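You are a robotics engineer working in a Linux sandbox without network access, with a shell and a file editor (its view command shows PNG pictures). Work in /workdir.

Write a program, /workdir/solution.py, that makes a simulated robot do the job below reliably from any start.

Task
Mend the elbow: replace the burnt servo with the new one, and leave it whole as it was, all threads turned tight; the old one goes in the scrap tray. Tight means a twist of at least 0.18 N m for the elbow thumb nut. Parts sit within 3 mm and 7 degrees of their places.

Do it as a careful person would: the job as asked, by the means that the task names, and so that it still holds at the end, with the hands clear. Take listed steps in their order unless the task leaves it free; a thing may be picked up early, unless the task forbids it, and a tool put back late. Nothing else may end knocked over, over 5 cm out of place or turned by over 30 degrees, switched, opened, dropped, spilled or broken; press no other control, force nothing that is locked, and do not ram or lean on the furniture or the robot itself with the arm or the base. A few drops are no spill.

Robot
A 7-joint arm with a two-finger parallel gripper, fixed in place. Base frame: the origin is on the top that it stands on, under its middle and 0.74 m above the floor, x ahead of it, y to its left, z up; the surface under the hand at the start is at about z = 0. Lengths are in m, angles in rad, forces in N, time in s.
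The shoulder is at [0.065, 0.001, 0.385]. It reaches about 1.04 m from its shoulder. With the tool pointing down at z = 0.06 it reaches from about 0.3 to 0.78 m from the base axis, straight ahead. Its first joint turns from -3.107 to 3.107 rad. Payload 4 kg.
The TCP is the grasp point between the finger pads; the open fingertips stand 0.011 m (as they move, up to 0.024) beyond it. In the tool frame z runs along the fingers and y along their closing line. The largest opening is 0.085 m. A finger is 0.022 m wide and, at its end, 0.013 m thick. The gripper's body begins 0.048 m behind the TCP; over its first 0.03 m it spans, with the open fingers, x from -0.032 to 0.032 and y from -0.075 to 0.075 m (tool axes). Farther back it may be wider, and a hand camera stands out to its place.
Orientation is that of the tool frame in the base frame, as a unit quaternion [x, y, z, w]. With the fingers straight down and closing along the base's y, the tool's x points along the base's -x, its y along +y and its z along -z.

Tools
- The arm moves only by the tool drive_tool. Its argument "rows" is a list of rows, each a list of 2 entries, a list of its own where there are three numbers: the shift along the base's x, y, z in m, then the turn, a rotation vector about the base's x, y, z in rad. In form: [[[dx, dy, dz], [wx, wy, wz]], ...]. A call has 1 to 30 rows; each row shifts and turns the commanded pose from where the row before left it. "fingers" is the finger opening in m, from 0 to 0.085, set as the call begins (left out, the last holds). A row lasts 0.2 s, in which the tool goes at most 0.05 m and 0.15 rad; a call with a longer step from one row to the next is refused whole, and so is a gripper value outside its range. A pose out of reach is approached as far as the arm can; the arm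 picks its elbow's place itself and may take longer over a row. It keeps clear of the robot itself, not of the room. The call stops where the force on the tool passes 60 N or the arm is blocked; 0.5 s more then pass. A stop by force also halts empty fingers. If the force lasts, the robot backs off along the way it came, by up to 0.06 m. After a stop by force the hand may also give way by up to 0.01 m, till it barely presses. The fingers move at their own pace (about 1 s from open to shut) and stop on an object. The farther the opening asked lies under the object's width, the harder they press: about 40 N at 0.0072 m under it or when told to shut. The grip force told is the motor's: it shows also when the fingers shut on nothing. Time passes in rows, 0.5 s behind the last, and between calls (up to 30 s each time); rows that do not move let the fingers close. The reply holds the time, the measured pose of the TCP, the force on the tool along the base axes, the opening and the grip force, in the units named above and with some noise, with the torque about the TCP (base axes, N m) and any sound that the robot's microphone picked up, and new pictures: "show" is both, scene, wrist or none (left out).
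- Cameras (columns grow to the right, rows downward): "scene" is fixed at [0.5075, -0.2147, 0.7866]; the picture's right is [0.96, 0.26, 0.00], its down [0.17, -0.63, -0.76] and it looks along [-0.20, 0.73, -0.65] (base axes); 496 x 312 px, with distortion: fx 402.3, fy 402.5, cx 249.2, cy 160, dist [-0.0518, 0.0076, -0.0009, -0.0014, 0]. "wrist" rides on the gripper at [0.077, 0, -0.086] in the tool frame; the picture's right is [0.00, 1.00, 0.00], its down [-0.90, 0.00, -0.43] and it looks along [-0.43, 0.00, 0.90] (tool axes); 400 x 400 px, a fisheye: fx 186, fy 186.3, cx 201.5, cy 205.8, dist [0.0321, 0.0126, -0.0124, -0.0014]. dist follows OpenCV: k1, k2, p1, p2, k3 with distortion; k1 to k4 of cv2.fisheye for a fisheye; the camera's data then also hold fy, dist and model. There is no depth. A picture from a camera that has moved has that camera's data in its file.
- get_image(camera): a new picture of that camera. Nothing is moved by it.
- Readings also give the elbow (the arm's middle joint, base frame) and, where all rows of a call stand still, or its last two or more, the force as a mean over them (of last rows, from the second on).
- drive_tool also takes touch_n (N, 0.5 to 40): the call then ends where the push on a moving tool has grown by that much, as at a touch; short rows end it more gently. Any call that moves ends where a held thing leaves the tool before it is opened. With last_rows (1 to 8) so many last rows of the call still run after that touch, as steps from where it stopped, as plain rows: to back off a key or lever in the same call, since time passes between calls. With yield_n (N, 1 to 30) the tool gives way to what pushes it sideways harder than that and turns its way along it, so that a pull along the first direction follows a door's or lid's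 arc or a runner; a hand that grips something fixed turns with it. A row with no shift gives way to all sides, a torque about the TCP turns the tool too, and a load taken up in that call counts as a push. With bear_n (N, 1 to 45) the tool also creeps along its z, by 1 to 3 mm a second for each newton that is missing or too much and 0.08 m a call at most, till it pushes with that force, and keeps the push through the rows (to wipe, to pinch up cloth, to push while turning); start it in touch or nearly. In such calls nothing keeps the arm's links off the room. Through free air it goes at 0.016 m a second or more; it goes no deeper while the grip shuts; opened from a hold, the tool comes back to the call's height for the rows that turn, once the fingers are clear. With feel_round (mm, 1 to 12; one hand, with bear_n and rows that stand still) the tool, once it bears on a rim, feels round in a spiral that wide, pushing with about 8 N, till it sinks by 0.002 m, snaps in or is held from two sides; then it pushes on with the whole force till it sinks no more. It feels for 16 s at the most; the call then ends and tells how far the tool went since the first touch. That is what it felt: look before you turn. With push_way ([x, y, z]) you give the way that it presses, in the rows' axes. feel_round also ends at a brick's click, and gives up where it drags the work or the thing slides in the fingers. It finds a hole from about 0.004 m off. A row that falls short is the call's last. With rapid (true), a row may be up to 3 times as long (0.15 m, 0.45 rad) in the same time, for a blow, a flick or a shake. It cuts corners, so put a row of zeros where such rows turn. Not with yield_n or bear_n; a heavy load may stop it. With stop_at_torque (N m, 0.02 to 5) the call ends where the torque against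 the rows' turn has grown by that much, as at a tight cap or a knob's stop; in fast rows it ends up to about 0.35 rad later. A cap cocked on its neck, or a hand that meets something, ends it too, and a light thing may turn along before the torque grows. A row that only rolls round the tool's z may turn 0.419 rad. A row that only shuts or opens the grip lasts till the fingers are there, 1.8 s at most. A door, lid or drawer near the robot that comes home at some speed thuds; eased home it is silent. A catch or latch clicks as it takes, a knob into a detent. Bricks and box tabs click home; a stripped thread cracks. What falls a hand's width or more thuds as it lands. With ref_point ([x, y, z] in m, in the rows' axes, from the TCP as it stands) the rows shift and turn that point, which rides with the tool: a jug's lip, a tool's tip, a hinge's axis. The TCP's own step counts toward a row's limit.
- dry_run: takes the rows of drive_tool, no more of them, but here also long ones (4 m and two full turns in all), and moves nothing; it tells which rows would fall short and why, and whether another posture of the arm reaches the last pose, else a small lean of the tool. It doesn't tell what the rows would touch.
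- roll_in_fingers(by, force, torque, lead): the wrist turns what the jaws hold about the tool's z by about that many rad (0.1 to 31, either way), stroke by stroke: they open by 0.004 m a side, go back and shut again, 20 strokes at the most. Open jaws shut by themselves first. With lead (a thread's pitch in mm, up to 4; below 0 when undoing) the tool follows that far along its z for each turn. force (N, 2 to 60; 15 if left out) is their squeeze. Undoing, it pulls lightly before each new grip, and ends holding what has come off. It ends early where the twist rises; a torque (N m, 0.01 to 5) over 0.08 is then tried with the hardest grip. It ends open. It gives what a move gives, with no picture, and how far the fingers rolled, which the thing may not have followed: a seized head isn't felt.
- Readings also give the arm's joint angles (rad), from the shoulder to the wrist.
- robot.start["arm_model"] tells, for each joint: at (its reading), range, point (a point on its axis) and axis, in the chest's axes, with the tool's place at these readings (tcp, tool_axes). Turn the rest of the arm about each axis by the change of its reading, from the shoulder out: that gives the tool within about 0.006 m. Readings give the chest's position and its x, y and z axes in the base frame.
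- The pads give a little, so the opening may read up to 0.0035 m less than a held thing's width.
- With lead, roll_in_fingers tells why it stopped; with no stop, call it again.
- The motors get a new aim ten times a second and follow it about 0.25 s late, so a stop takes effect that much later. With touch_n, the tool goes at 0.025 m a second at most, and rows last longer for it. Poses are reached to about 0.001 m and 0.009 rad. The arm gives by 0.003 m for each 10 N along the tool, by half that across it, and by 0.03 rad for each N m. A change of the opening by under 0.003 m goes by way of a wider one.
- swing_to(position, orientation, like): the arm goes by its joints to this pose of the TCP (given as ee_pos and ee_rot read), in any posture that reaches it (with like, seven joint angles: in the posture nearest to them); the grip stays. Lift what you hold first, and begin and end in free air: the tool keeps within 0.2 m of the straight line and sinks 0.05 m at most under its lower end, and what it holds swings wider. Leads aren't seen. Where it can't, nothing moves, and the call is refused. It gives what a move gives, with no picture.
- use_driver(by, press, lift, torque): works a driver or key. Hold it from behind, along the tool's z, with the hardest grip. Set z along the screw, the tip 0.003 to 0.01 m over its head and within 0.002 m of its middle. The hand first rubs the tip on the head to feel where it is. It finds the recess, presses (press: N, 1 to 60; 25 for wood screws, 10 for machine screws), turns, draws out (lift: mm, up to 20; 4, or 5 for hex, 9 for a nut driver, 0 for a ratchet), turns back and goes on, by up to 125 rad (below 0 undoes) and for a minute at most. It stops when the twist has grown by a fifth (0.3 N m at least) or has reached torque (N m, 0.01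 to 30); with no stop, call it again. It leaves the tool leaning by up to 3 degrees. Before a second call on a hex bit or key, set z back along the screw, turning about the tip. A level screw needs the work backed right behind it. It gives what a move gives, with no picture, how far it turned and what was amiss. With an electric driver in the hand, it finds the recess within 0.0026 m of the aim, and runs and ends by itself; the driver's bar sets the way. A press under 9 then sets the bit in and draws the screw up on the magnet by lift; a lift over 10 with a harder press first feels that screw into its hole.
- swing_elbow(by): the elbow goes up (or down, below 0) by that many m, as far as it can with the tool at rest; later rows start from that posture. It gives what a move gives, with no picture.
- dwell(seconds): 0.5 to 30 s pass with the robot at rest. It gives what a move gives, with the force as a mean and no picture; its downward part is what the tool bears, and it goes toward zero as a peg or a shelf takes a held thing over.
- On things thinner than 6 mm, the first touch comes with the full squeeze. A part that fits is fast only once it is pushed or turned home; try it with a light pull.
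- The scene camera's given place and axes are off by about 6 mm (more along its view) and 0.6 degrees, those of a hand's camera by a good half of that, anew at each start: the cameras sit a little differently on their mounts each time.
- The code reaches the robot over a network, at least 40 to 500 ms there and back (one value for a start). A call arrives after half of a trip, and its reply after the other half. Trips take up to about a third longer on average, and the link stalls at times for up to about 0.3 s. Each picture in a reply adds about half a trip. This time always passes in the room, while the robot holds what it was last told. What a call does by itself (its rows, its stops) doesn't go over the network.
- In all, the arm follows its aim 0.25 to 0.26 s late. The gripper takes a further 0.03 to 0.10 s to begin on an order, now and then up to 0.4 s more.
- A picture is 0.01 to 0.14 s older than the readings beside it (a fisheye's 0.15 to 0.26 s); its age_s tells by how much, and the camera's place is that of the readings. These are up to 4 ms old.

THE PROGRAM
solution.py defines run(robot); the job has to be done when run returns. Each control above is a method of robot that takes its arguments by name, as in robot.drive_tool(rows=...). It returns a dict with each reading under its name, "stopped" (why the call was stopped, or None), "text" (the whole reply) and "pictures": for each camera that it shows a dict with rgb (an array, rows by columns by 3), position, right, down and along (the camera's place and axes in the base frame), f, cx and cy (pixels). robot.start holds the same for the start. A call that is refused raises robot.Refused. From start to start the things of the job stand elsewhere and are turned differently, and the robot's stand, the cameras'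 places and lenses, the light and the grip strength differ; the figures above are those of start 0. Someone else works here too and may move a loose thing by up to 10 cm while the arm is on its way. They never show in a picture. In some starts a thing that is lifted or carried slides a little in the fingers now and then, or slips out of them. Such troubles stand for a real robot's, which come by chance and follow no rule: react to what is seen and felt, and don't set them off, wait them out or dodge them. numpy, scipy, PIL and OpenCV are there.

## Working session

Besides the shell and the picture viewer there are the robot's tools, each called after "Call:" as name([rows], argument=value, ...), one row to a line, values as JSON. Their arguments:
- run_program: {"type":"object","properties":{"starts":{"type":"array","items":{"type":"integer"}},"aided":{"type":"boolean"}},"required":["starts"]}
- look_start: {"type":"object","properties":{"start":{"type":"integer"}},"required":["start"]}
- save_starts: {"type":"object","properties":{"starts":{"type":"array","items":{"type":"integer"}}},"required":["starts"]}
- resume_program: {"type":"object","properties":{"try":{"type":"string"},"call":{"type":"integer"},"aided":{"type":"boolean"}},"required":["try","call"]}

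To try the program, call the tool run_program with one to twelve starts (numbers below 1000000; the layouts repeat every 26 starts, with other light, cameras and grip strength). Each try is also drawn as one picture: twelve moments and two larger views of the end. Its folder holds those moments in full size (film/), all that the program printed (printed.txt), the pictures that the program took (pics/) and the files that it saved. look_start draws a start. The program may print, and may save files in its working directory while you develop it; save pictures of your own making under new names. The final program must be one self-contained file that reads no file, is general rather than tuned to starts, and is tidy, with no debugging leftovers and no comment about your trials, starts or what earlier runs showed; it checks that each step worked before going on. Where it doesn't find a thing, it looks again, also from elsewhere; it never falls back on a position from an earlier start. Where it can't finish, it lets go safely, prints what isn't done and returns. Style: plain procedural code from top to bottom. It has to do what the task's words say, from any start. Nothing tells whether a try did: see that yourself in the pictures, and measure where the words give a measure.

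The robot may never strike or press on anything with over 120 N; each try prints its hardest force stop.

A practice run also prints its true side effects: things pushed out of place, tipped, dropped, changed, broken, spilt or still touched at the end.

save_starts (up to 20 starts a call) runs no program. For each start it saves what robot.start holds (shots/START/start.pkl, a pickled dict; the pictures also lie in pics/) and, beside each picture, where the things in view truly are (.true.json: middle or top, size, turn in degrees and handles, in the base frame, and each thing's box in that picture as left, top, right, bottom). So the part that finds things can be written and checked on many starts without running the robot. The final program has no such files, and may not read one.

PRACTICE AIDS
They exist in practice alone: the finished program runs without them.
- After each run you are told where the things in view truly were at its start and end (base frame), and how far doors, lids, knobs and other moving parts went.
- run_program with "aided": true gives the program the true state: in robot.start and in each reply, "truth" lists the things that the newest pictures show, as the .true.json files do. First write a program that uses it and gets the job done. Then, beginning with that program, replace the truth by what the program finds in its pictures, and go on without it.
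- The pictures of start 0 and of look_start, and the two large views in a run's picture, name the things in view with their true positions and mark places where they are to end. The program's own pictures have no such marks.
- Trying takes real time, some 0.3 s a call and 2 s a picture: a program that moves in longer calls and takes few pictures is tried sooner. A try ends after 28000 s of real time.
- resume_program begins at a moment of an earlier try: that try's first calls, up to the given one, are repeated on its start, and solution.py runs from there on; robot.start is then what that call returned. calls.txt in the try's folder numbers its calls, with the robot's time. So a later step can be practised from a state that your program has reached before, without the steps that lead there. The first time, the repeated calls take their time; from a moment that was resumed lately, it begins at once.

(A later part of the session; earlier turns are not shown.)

Call:
run_program(starts=[340,341,342,343,344,345,346,347,348,349,350,351])

```text
start 340: the program ran to its end; ended at 1325 s after 321 calls; force stops 0; side effects: none; picture: runs/059_start340/film.png
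truly, at the start (base frame, m): new servo middle [0.138, -0.249, 0.022], turned -154.0 degrees; forearm link middle [0.485, -0.246, 0.083], turned 0.0 degrees; bearing bridge middle [0.42, -0.246, 0.089], turned 0.0 degrees; elbow thumb nut middle [0.42, -0.296, 0.102], turned 0.0 degrees; elbow thumb nut middle [0.42, -0.196, 0.102], turned 0.0 degrees; burnt servo middle [0.409, -0.246, 0.044], turned 0.0 degrees; scrap top [0.697, -0.243, 0.004], turned 26.0 degrees; elbow leaflet middle [0.428, 0.036, 0.133], turned -9.0 degrees
truly, at the end (base frame, m): new servo middle [0.409, -0.246, 0.044], turned 0.0 degrees; forearm link middle [0.485, -0.246, 0.083], turned 0.0 degrees; bearing bridge middle [0.42, -0.247, 0.089], turned 0.0 degrees; elbow thumb nut middle [0.42, -0.296, 0.102], turned 53.0 degrees; elbow thumb nut middle [0.42, -0.196, 0.102], turned -66.0 degrees; burnt servo middle [0.695, -0.242, 0.026], turned 27.0 degrees; scrap top [0.697, -0.243, 0.004], turned 26.0 degrees; scrap tray middle [0.697, -0.243, 0.018], turned 26.0 degrees; output flange middle [0.86, -0.316, 0.029], turned 13.0 degrees; elbow leaflet middle [0.428, 0.036, 0.133], turned -9.0 degrees
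Done: the new servo is in, both nuts are tight, and the burnt servo is in the tray.

start 341: the program ran to its end; ended at 1304 s after 326 calls; force stops 0; side effects: none; picture: runs/059_start341/film.png
truly, at the start (base frame, m): new servo middle [0.521, 0.078, 0.022], turned -102.0 degrees; servo horn middle [0.471, 0.194, 0.069], turned 45.0 degrees; forearm link middle [0.517, 0.24, 0.083], turned 45.0 degrees; bearing bridge middle [0.471, 0.194, 0.089], turned 45.0 degrees; elbow thumb nut middle [0.506, 0.158, 0.102], turned 45.0 degrees; elbow thumb nut middle [0.436, 0.229, 0.102], turned 45.0 degrees; burnt servo middle [0.463, 0.186, 0.044], turned 45.0 degrees; scrap top [0.655, 0.389, 0.004], turned 64.0 degrees
truly, at the end (base frame, m): new servo middle [0.463, 0.186, 0.044], turned 45.0 degrees; forearm link middle [0.517, 0.24, 0.083], turned 45.0 degrees; bearing bridge middle [0.472, 0.194, 0.089], turned 45.0 degrees; elbow thumb nut middle [0.506, 0.158, 0.102], turned 174.0 degrees; elbow thumb nut middle [0.436, 0.229, 0.102], turned -143.0 degrees; burnt servo middle [0.652, 0.388, 0.026], turned 64.0 degrees; scrap top [0.655, 0.389, 0.004], turned 64.0 degrees; scrap tray middle [0.655, 0.389, 0.018], turned 64.0 degrees; output flange middle [0.832, 0.455, 0.029], turned 58.0 degrees; elbow leaflet middle [0.278, 0.424, 0.133], turned 57.0 degrees
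Done: the new servo is in, both nuts are tight, and the burnt servo is in the tray.

start 342: the program ran to its end; ended at 1423 s after 370 calls; force stops 0; side effects: none; picture: runs/059_start342/film.png
truly, at the start (base frame, m): new servo middle [0.386, -0.056, 0.022], turned -30.0 degrees; forearm link middle [0.482, 0.204, 0.083], turned 45.0 degrees; bearing bridge middle [0.436, 0.158, 0.089], turned 45.0 degrees; elbow thumb nut middle [0.471, 0.123, 0.102], turned 45.0 degrees; elbow thumb nut middle [0.4, 0.194, 0.102], turned 45.0 degrees; burnt servo middle [0.428, 0.151, 0.044], turned 45.0 degrees; scrap top [0.639, 0.318, 0.004], turned 25.0 degrees; elbow leaflet middle [0.245, 0.441, 0.133], turned 49.0 degrees; scrap tray middle [0.639, 0.318, 0.018], turned 25.0 degrees
truly, at the end (base frame, m): new servo middle [0.428, 0.151, 0.044], turned 45.0 degrees; forearm link middle [0.482, 0.204, 0.083], turned 45.0 degrees; bearing bridge middle [0.436, 0.159, 0.089], turned 45.0 degrees; elbow thumb nut middle [0.471, 0.123, 0.102], turned -14.0 degrees; elbow thumb nut middle [0.4, 0.194, 0.102], turned -165.0 degrees; burnt servo middle [0.64, 0.316, 0.026], turned -155.0 degrees; scrap top [0.639, 0.318, 0.004], turned 25.0 degrees; scrap tray middle [0.639, 0.318, 0.018], turned 25.0 degrees; output flange middle [0.796, 0.42, 0.029], turned 58.0 degrees; elbow leaflet middle [0.245, 0.441, 0.133], turned 49.0 degrees
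Done: the new servo is in, both nuts are tight, and the burnt servo is in the tray.

start 343: the program ran to its end; ended at 1396 s after 314 calls; force stops 0; side effects: none; picture: runs/059_start343/film.png
truly, at the start (base frame, m): new servo middle [0.035, -0.314, 0.022], turned -17.0 degrees; servo horn middle [0.158, -0.506, 0.069], turned -45.0 degrees; forearm link middle [0.204, -0.552, 0.083], turned -45.0 degrees; bearing bridge middle [0.158, -0.506, 0.089], turned -45.0 degrees; elbow thumb nut middle [0.123, -0.542, 0.102], turned -45.0 degrees; elbow thumb nut middle [0.194, -0.471, 0.102], turned -45.0 degrees; burnt servo middle [0.151, -0.499, 0.044], turned -45.0 degrees; scrap top [0.456, -0.726, 0.004], turned -32.0 degrees; elbow leaflet middle [0.329, -0.295, 0.133], turned -26.0 degrees
truly, at the end (base frame, m): new servo middle [0.151, -0.499, 0.044], turned -45.0 degrees; forearm link middle [0.204, -0.553, 0.083], turned -45.0 degrees; bearing bridge middle [0.158, -0.507, 0.089], turned -45.0 degrees; elbow thumb nut middle [0.123, -0.542, 0.102], turned 18.0 degrees; elbow thumb nut middle [0.194, -0.471, 0.102], turned 30.0 degrees; burnt servo middle [0.451, -0.718, 0.026], turned -30.0 degrees; scrap top [0.456, -0.726, 0.004], turned -32.0 degrees; scrap tray middle [0.456, -0.726, 0.018], turned -32.0 degrees; elbow leaflet middle [0.329, -0.295, 0.133], turned -26.0 degrees; output flange middle [0.42, -0.867, 0.029], turned -32.0 degrees; orange filament spool middle [0.745, -0.57, 0.033], turned -28.0 degrees
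Done: the new servo is in, both nuts are tight, and the burnt servo is in the tray.

start 344: the program ran to its end; ended at 1509 s after 400 calls; force stops 0; side effects: none; picture: runs/059_start344/film.png
truly, at the start (base frame, m): new servo middle [0.501, -0.275, 0.022], turned 76.0 degrees; forearm link middle [0.535, -0.146, 0.083], turned 0.0 degrees; bearing bridge middle [0.47, -0.146, 0.089], turned 0.0 degrees; elbow thumb nut middle [0.47, -0.196, 0.102], turned 0.0 degrees; elbow thumb nut middle [0.47, -0.096, 0.102], turned 0.0 degrees; burnt servo middle [0.459, -0.146, 0.044], turned 0.0 degrees; scrap top [0.758, -0.041, 0.004], turned -31.0 degrees; elbow leaflet middle [0.452, 0.191, 0.133], turned 4.0 degrees; scrap tray middle [0.758, -0.041, 0.018], turned -31.0 degrees
truly, at the end (base frame, m): new servo middle [0.459, -0.146, 0.044], turned 0.0 degrees; forearm link middle [0.535, -0.146, 0.083], turned 0.0 degrees; bearing bridge middle [0.471, -0.146, 0.089], turned 0.0 degrees; elbow thumb nut middle [0.47, -0.196, 0.102], turned 56.0 degrees; elbow thumb nut middle [0.47, -0.096, 0.102], turned -25.0 degrees; burnt servo middle [0.758, -0.039, 0.026], turned 149.0 degrees; scrap top [0.758, -0.041, 0.004], turned -31.0 degrees; scrap tray middle [0.758, -0.041, 0.018], turned -31.0 degrees; output flange middle [0.91, -0.216, 0.029], turned 13.0 degrees; orange filament spool middle [0.93, 0.224, 0.033], turned 17.0 degrees; elbow leaflet middle [0.452, 0.191, 0.133], turned 4.0 degrees
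Done: the new servo is in, both nuts are tight, and the burnt servo is in the tray.

start 345: the program ran to its end; ended at 1330 s after 323 calls; force stops 0; side effects: none; picture: runs/059_start345/film.png
truly, at the start (base frame, m): new servo middle [0.358, -0.052, 0.022], turned 120.0 degrees; forearm link middle [0.552, 0.204, 0.083], turned 45.0 degrees; bearing bridge middle [0.506, 0.158, 0.089], turned 45.0 degrees; elbow thumb nut middle [0.542, 0.123, 0.102], turned 45.0 degrees; elbow thumb nut middle [0.471, 0.194, 0.102], turned 45.0 degrees; burnt servo middle [0.499, 0.151, 0.044], turned 45.0 degrees; scrap top [0.664, 0.393, 0.004], turned 67.0 degrees
truly, at the end (base frame, m): new servo middle [0.499, 0.151, 0.044], turned 45.0 degrees; forearm link middle [0.553, 0.204, 0.083], turned 45.0 degrees; bearing bridge middle [0.507, 0.158, 0.089], turned 45.0 degrees; elbow thumb nut middle [0.542, 0.123, 0.102], turned 172.0 degrees; elbow thumb nut middle [0.471, 0.194, 0.102], turned 5.0 degrees; burnt servo middle [0.664, 0.394, 0.026], turned 67.0 degrees; scrap top [0.664, 0.393, 0.004], turned 67.0 degrees; scrap tray middle [0.664, 0.393, 0.018], turned 67.0 degrees; output flange middle [0.867, 0.42, 0.029], turned 58.0 degrees; elbow leaflet middle [0.344, 0.459, 0.133], turned 49.0 degrees; orange filament spool middle [0.57, 0.745, 0.033], turned 62.0 degrees
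Done: the new servo is in, both nuts are tight, and the burnt servo is in the tray.

start 346: the program ran to its end; ended at 1374 s after 334 calls; force stops 0; side effects: none; picture: runs/059_start346/film.png
truly, at the start (base frame, m): new servo middle [0.014, -0.288, 0.022], turned 33.0 degrees; forearm link middle [0.346, -0.411, 0.083], turned -45.0 degrees; bearing bridge middle [0.3, -0.365, 0.089], turned -45.0 degrees; elbow thumb nut middle [0.264, -0.4, 0.102], turned -45.0 degrees; elbow thumb nut middle [0.335, -0.33, 0.102], turned -45.0 degrees; burnt servo middle [0.292, -0.357, 0.044], turned -45.0 degrees; scrap top [0.532, -0.577, 0.004], turned -31.0 degrees; elbow leaflet middle [0.422, -0.14, 0.133], turned -64.0 degrees; scrap tray middle [0.532, -0.577, 0.018], turned -31.0 degrees
truly, at the end (base frame, m): new servo middle [0.292, -0.357, 0.044], turned -45.0 degrees; forearm link middle [0.346, -0.411, 0.083], turned -45.0 degrees; bearing bridge middle [0.299, -0.365, 0.089], turned -45.0 degrees; elbow thumb nut middle [0.264, -0.4, 0.102], turned 178.0 degrees; elbow thumb nut middle [0.335, -0.33, 0.102], turned -118.0 degrees; burnt servo middle [0.532, -0.574, 0.026], turned -31.0 degrees; scrap top [0.532, -0.577, 0.004], turned -31.0 degrees; scrap tray middle [0.532, -0.577, 0.018], turned -31.0 degrees; output flange middle [0.561, -0.726, 0.029], turned -32.0 degrees; elbow leaflet middle [0.422, -0.14, 0.133], turned -64.0 degrees
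Done: the new servo is in, both nuts are tight, and the burnt servo is in the tray.

start 347: the program ran to its end; ended at 1352 s after 311 calls; force stops 0; side effects: none; picture: runs/059_start347/film.png
truly, at the start (base frame, m): new servo middle [0.326, 0.039, 0.022], turned -101.0 degrees; forearm link middle [0.552, 0.204, 0.083], turned 45.0 degrees; bearing bridge middle [0.506, 0.158, 0.089], turned 45.0 degrees; elbow thumb nut middle [0.542, 0.123, 0.102], turned 45.0 degrees; elbow thumb nut middle [0.471, 0.194, 0.102], turned 45.0 degrees; burnt servo middle [0.499, 0.151, 0.044], turned 45.0 degrees; scrap top [0.67, 0.441, 0.004], turned 25.0 degrees; elbow leaflet middle [0.303, 0.338, 0.133], turned 43.0 degrees
truly, at the end (base frame, m): new servo middle [0.499, 0.151, 0.044], turned 45.0 degrees; forearm link middle [0.552, 0.204, 0.083], turned 45.0 degrees; bearing bridge middle [0.507, 0.158, 0.089], turned 45.0 degrees; elbow thumb nut middle [0.542, 0.123, 0.102], turned 157.0 degrees; elbow thumb nut middle [0.471, 0.194, 0.102], turned -2.0 degrees; burnt servo middle [0.667, 0.437, 0.026], turned -154.0 degrees; scrap top [0.67, 0.441, 0.004], turned 25.0 degrees; scrap tray middle [0.67, 0.441, 0.018], turned 25.0 degrees; output flange middle [0.867, 0.42, 0.029], turned 58.0 degrees; elbow leaflet middle [0.303, 0.338, 0.133], turned 43.0 degrees; orange filament spool middle [0.57, 0.745, 0.033], turned 62.0 degrees
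Done: the new servo is in, both nuts are tight, and the burnt servo is in the tray.

start 348: the program ran to its end; ended at 1397 s after 343 calls; force stops 0; side effects: none; picture: runs/059_start348/film.png
truly, at the start (base frame, m): new servo middle [0.017, -0.323, 0.022], turned -116.0 degrees; forearm link middle [0.204, -0.552, 0.083], turned -45.0 degrees; bearing bridge middle [0.158, -0.506, 0.089], turned -45.0 degrees; elbow thumb nut middle [0.123, -0.542, 0.102], turned -45.0 degrees; elbow thumb nut middle [0.194, -0.471, 0.102], turned -45.0 degrees; burnt servo middle [0.151, -0.499, 0.044], turned -45.0 degrees; scrap top [0.482, -0.686, 0.004], turned -86.0 degrees; elbow leaflet middle [0.351, -0.306, 0.133], turned -61.0 degrees
truly, at the end (base frame, m): new servo middle [0.151, -0.499, 0.044], turned -45.0 degrees; forearm link middle [0.205, -0.553, 0.083], turned -45.0 degrees; bearing bridge middle [0.159, -0.507, 0.089], turned -45.0 degrees; elbow thumb nut middle [0.123, -0.542, 0.102], turned 14.0 degrees; elbow thumb nut middle [0.194, -0.471, 0.102], turned -26.0 degrees; burnt servo middle [0.475, -0.684, 0.026], turned 93.0 degrees; scrap top [0.482, -0.686, 0.004], turned -86.0 degrees; scrap tray middle [0.482, -0.686, 0.018], turned -86.0 degrees; elbow leaflet middle [0.351, -0.306, 0.133], turned -61.0 degrees; output flange middle [0.42, -0.867, 0.029], turned -32.0 degrees; orange filament spool middle [0.745, -0.57, 0.033], turned -28.0 degrees
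Done: the new servo is in, both nuts are tight, and the burnt servo is in the tray.

start 349: the program ran to its end; ended at 1281 s after 327 calls; force stops 0; side effects: none; picture: runs/059_start349/film.png
truly, at the start (base frame, m): new servo middle [0.13, 0.351, 0.022], turned -60.0 degrees; forearm link middle [0.34, 0.416, 0.083], turned 45.0 degrees; bearing bridge middle [0.294, 0.371, 0.089], turned 45.0 degrees; elbow thumb nut middle [0.33, 0.335, 0.102], turned 45.0 degrees; elbow thumb nut middle [0.259, 0.406, 0.102], turned 45.0 degrees; burnt servo middle [0.286, 0.363, 0.044], turned 45.0 degrees; scrap top [0.536, 0.666, 0.004], turned 51.0 degrees; elbow leaflet middle [0.018, 0.455, 0.133], turned 48.0 degrees
truly, at the end (base frame, m): new servo middle [0.286, 0.363, 0.044], turned 45.0 degrees; forearm link middle [0.34, 0.417, 0.083], turned 45.0 degrees; bearing bridge middle [0.295, 0.37, 0.089], turned 45.0 degrees; elbow thumb nut middle [0.33, 0.335, 0.102], turned -83.0 degrees; elbow thumb nut middle [0.259, 0.406, 0.102], turned -19.0 degrees; burnt servo middle [0.529, 0.661, 0.026], turned 51.0 degrees; scrap top [0.536, 0.666, 0.004], turned 51.0 degrees; scrap tray middle [0.536, 0.666, 0.018], turned 51.0 degrees; output flange middle [0.655, 0.632, 0.029], turned 58.0 degrees
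Done: the new servo is in, both nuts are tight, and the burnt servo is in the tray.

start 350: the program ran to its end; ended at 1445 s after 360 calls; force stops 0; side effects: none; picture: runs/059_start350/film.png
truly, at the start (base frame, m): new servo middle [0.346, -0.05, 0.022], turned -78.0 degrees; forearm link middle [0.552, 0.204, 0.083], turned 45.0 degrees; bearing bridge middle [0.506, 0.158, 0.089], turned 45.0 degrees; elbow thumb nut middle [0.542, 0.123, 0.102], turned 45.0 degrees; elbow thumb nut middle [0.471, 0.194, 0.102], turned 45.0 degrees; burnt servo middle [0.499, 0.151, 0.044], turned 45.0 degrees; scrap top [0.69, 0.424, 0.004], turned 25.0 degrees
truly, at the end (base frame, m): new servo middle [0.499, 0.151, 0.044], turned 45.0 degrees; forearm link middle [0.552, 0.204, 0.083], turned 45.0 degrees; bearing bridge middle [0.507, 0.158, 0.089], turned 45.0 degrees; elbow thumb nut middle [0.542, 0.123, 0.102], turned 123.0 degrees; elbow thumb nut middle [0.471, 0.194, 0.102], turned -136.0 degrees; burnt servo middle [0.688, 0.42, 0.026], turned -155.0 degrees; scrap top [0.69, 0.424, 0.004], turned 25.0 degrees; scrap tray middle [0.69, 0.424, 0.018], turned 25.0 degrees; output flange middle [0.867, 0.42, 0.029], turned 58.0 degrees; elbow leaflet middle [0.27, 0.339, 0.133], turned 51.0 degrees; orange filament spool middle [0.57, 0.745, 0.033], turned 62.0 degrees
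Done: the new servo is in, both nuts are tight, and the burnt servo is in the tray.

start 351: the program ran to its end; ended at 1262 s after 312 calls; force stops 0; side effects: none; picture: runs/059_start351/film.png
truly, at the start (base frame, m): new servo middle [0.026, 0.32, 0.022], turned 135.0 degrees; forearm link middle [0.34, 0.416, 0.083], turned 45.0 degrees; bearing bridge middle [0.294, 0.371, 0.089], turned 45.0 degrees; elbow thumb nut middle [0.33, 0.335, 0.102], turned 45.0 degrees; elbow thumb nut middle [0.259, 0.406, 0.102], turned 45.0 degrees; burnt servo middle [0.286, 0.363, 0.044], turned 45.0 degrees; scrap top [0.317, 0.639, 0.004], turned 15.0 degrees
truly, at the end (base frame, m): new servo middle [0.287, 0.363, 0.044], turned 45.0 degrees; forearm link middle [0.34, 0.416, 0.083], turned 45.0 degrees; bearing bridge middle [0.294, 0.37, 0.089], turned 45.0 degrees; elbow thumb nut middle [0.33, 0.335, 0.102], turned -169.0 degrees; elbow thumb nut middle [0.259, 0.406, 0.102], turned -109.0 degrees; burnt servo middle [0.318, 0.643, 0.026], turned 16.0 degrees; scrap top [0.317, 0.639, 0.004], turned 15.0 degrees; scrap tray middle [0.317, 0.639, 0.018], turned 15.0 degrees; elbow leaflet middle [0.06, 0.671, 0.133], turned 47.0 degrees; orange filament spool middle [0.358, 0.957, 0.033], turned 62.0 degrees; output flange middle [0.655, 0.632, 0.029], turned 58.0 degrees
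Done: the new servo is in, both nuts are tight, and the burnt servo is in the tray.
```

```bash
cd /workdir; cp solution.py /tmp/final_059.py; cat > /tmp/ends.py <<'E'
import cv2, numpy as np, glob, sys
ims = []
for r in sorted(glob.glob(f'/workdir/runs/{sys.argv[1]}_start*')):
    fs = sorted(glob.glob(r + '/film/*'))
    f = [x for x in fs if 'wrist' not in x][-1]
    im = cv2.resize(cv2.imread(f), (496, 312)); cv2.putText(im, r[-3:], (5, 20), 0, .7, (0, 255, 0), 2); ims.append(im)
while len(ims) % 4: ims.append(ims[0] * 0)
cv2.imwrite('/workdir/pics/ends.png', np.vstack([np.hstack(ims[i:i + 4]) for i in range(0, len(ims), 4)]))
E
ls runs/059_start344/film; python3 /tmp/ends.py 059; for r in runs/059_start*; do echo $r $(ls $r/pics/*wrist.png | wc -l) $(grep -c roll_in $r/calls.txt) $(grep -c dry_run $r/calls.txt); done
```

```text
00_0s.png
01_22s.png
02_50s.png
03_100s.png
04_139s.png
05_185s.png
06_316s.png
07_551s.png
08_749s.png
09_973s.png
10_1234s.png
11_1509s.png
runs/059_start340 70 14 17
runs/059_start341 72 14 17
runs/059_start342 84 14 20
runs/059_start343 70 14 17
runs/059_start344 97 14 18
runs/059_start345 72 14 17
runs/059_start346 76 14 18
runs/059_start347 70 14 17
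runs/059_start348 79 14 18
runs/059_start349 75 14 19
runs/059_start350 82 14 20
runs/059_start351 70 14 17
```

View /workdir/pics/ends.png

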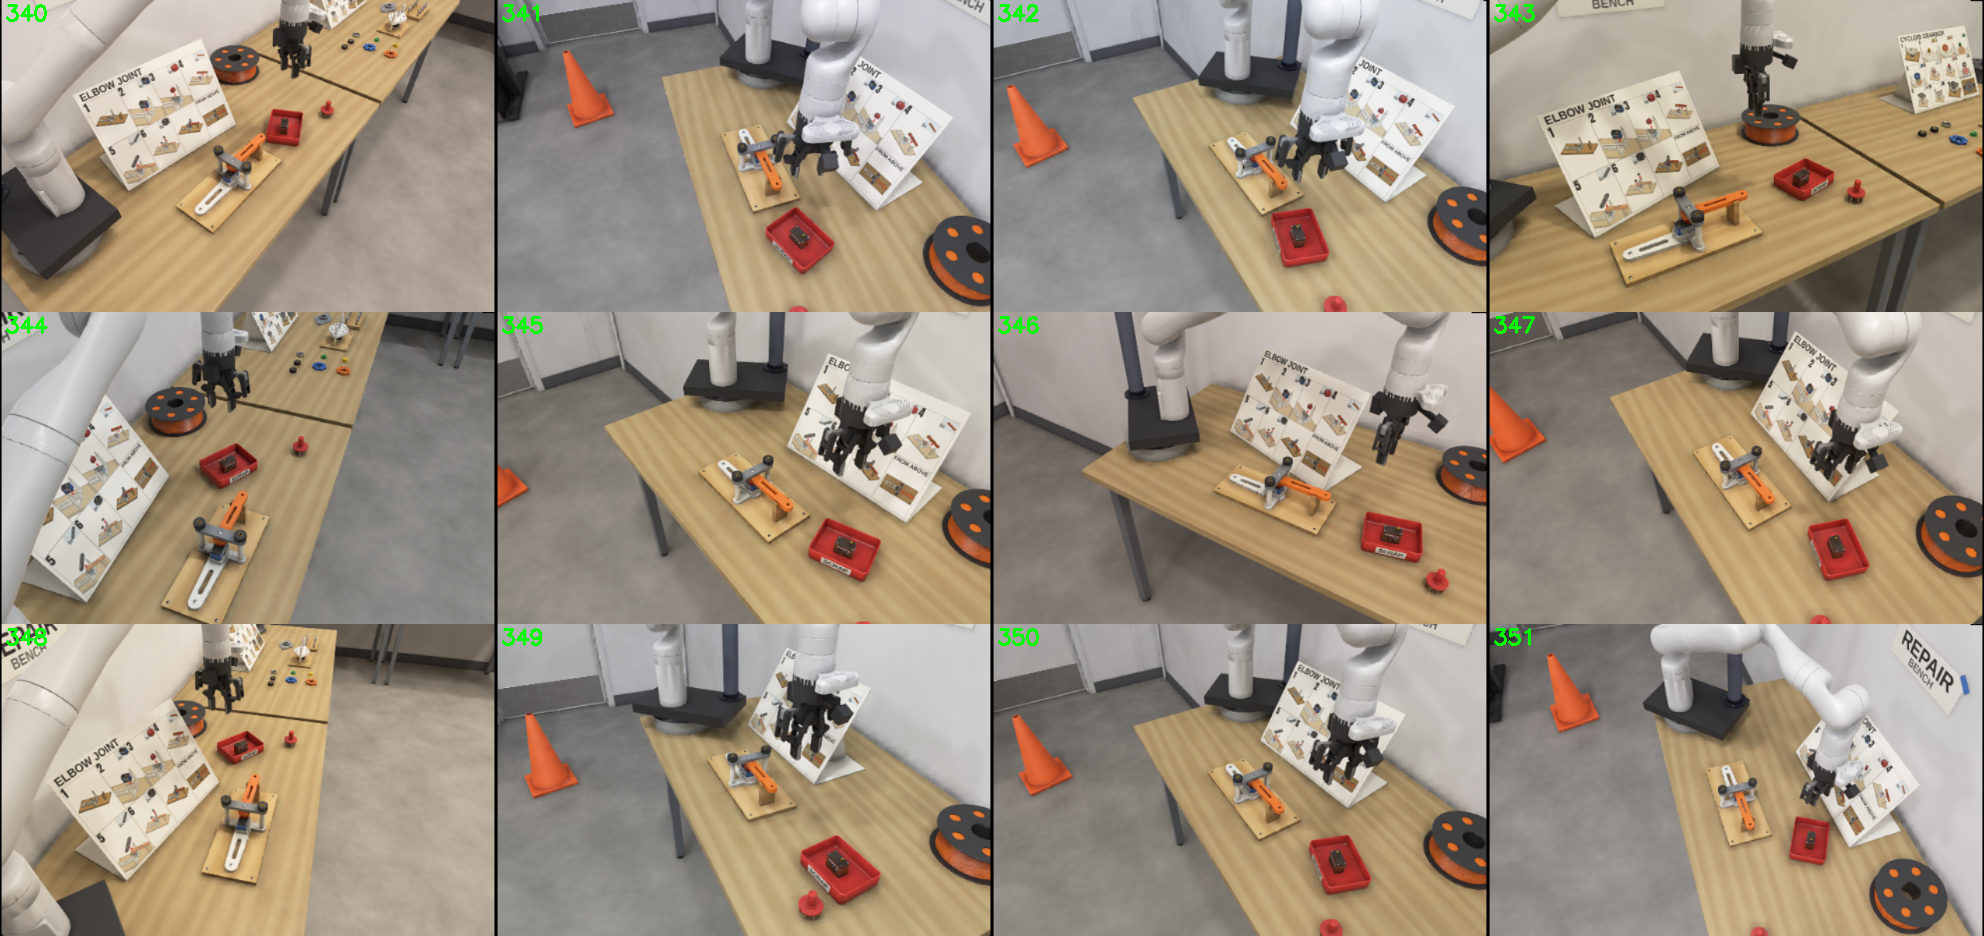

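```bash
cd /workdir; cat > /tmp/sheet.py <<'E'
import cv2, numpy as np, glob, sys
r = sys.argv[1]; ims = []
for f in sorted(glob.glob(f'/workdir/runs/{r}/pics/*_wrist.png'))[8:]:
    im = cv2.resize(cv2.imread(f)[70:320, 75:325], (140, 140), interpolation=cv2.INTER_AREA); cv2.putText(im, f.split('/')[-1][:3], (2, 12), 0, .45, (0, 255, 0), 1); ims.append(im)
while len(ims) % 13: ims.append(ims[0] * 0)
cv2.imwrite(f'/workdir/pics/s_{r[-3:]}.png', np.vstack([np.hstack(ims[i:i + 13]) for i in range(0, len(ims), 13)]))
E
for s in 342 344 346 348 349 350; do python3 /tmp/sheet.py 059_start$s; done
```

```text
(no output)
```

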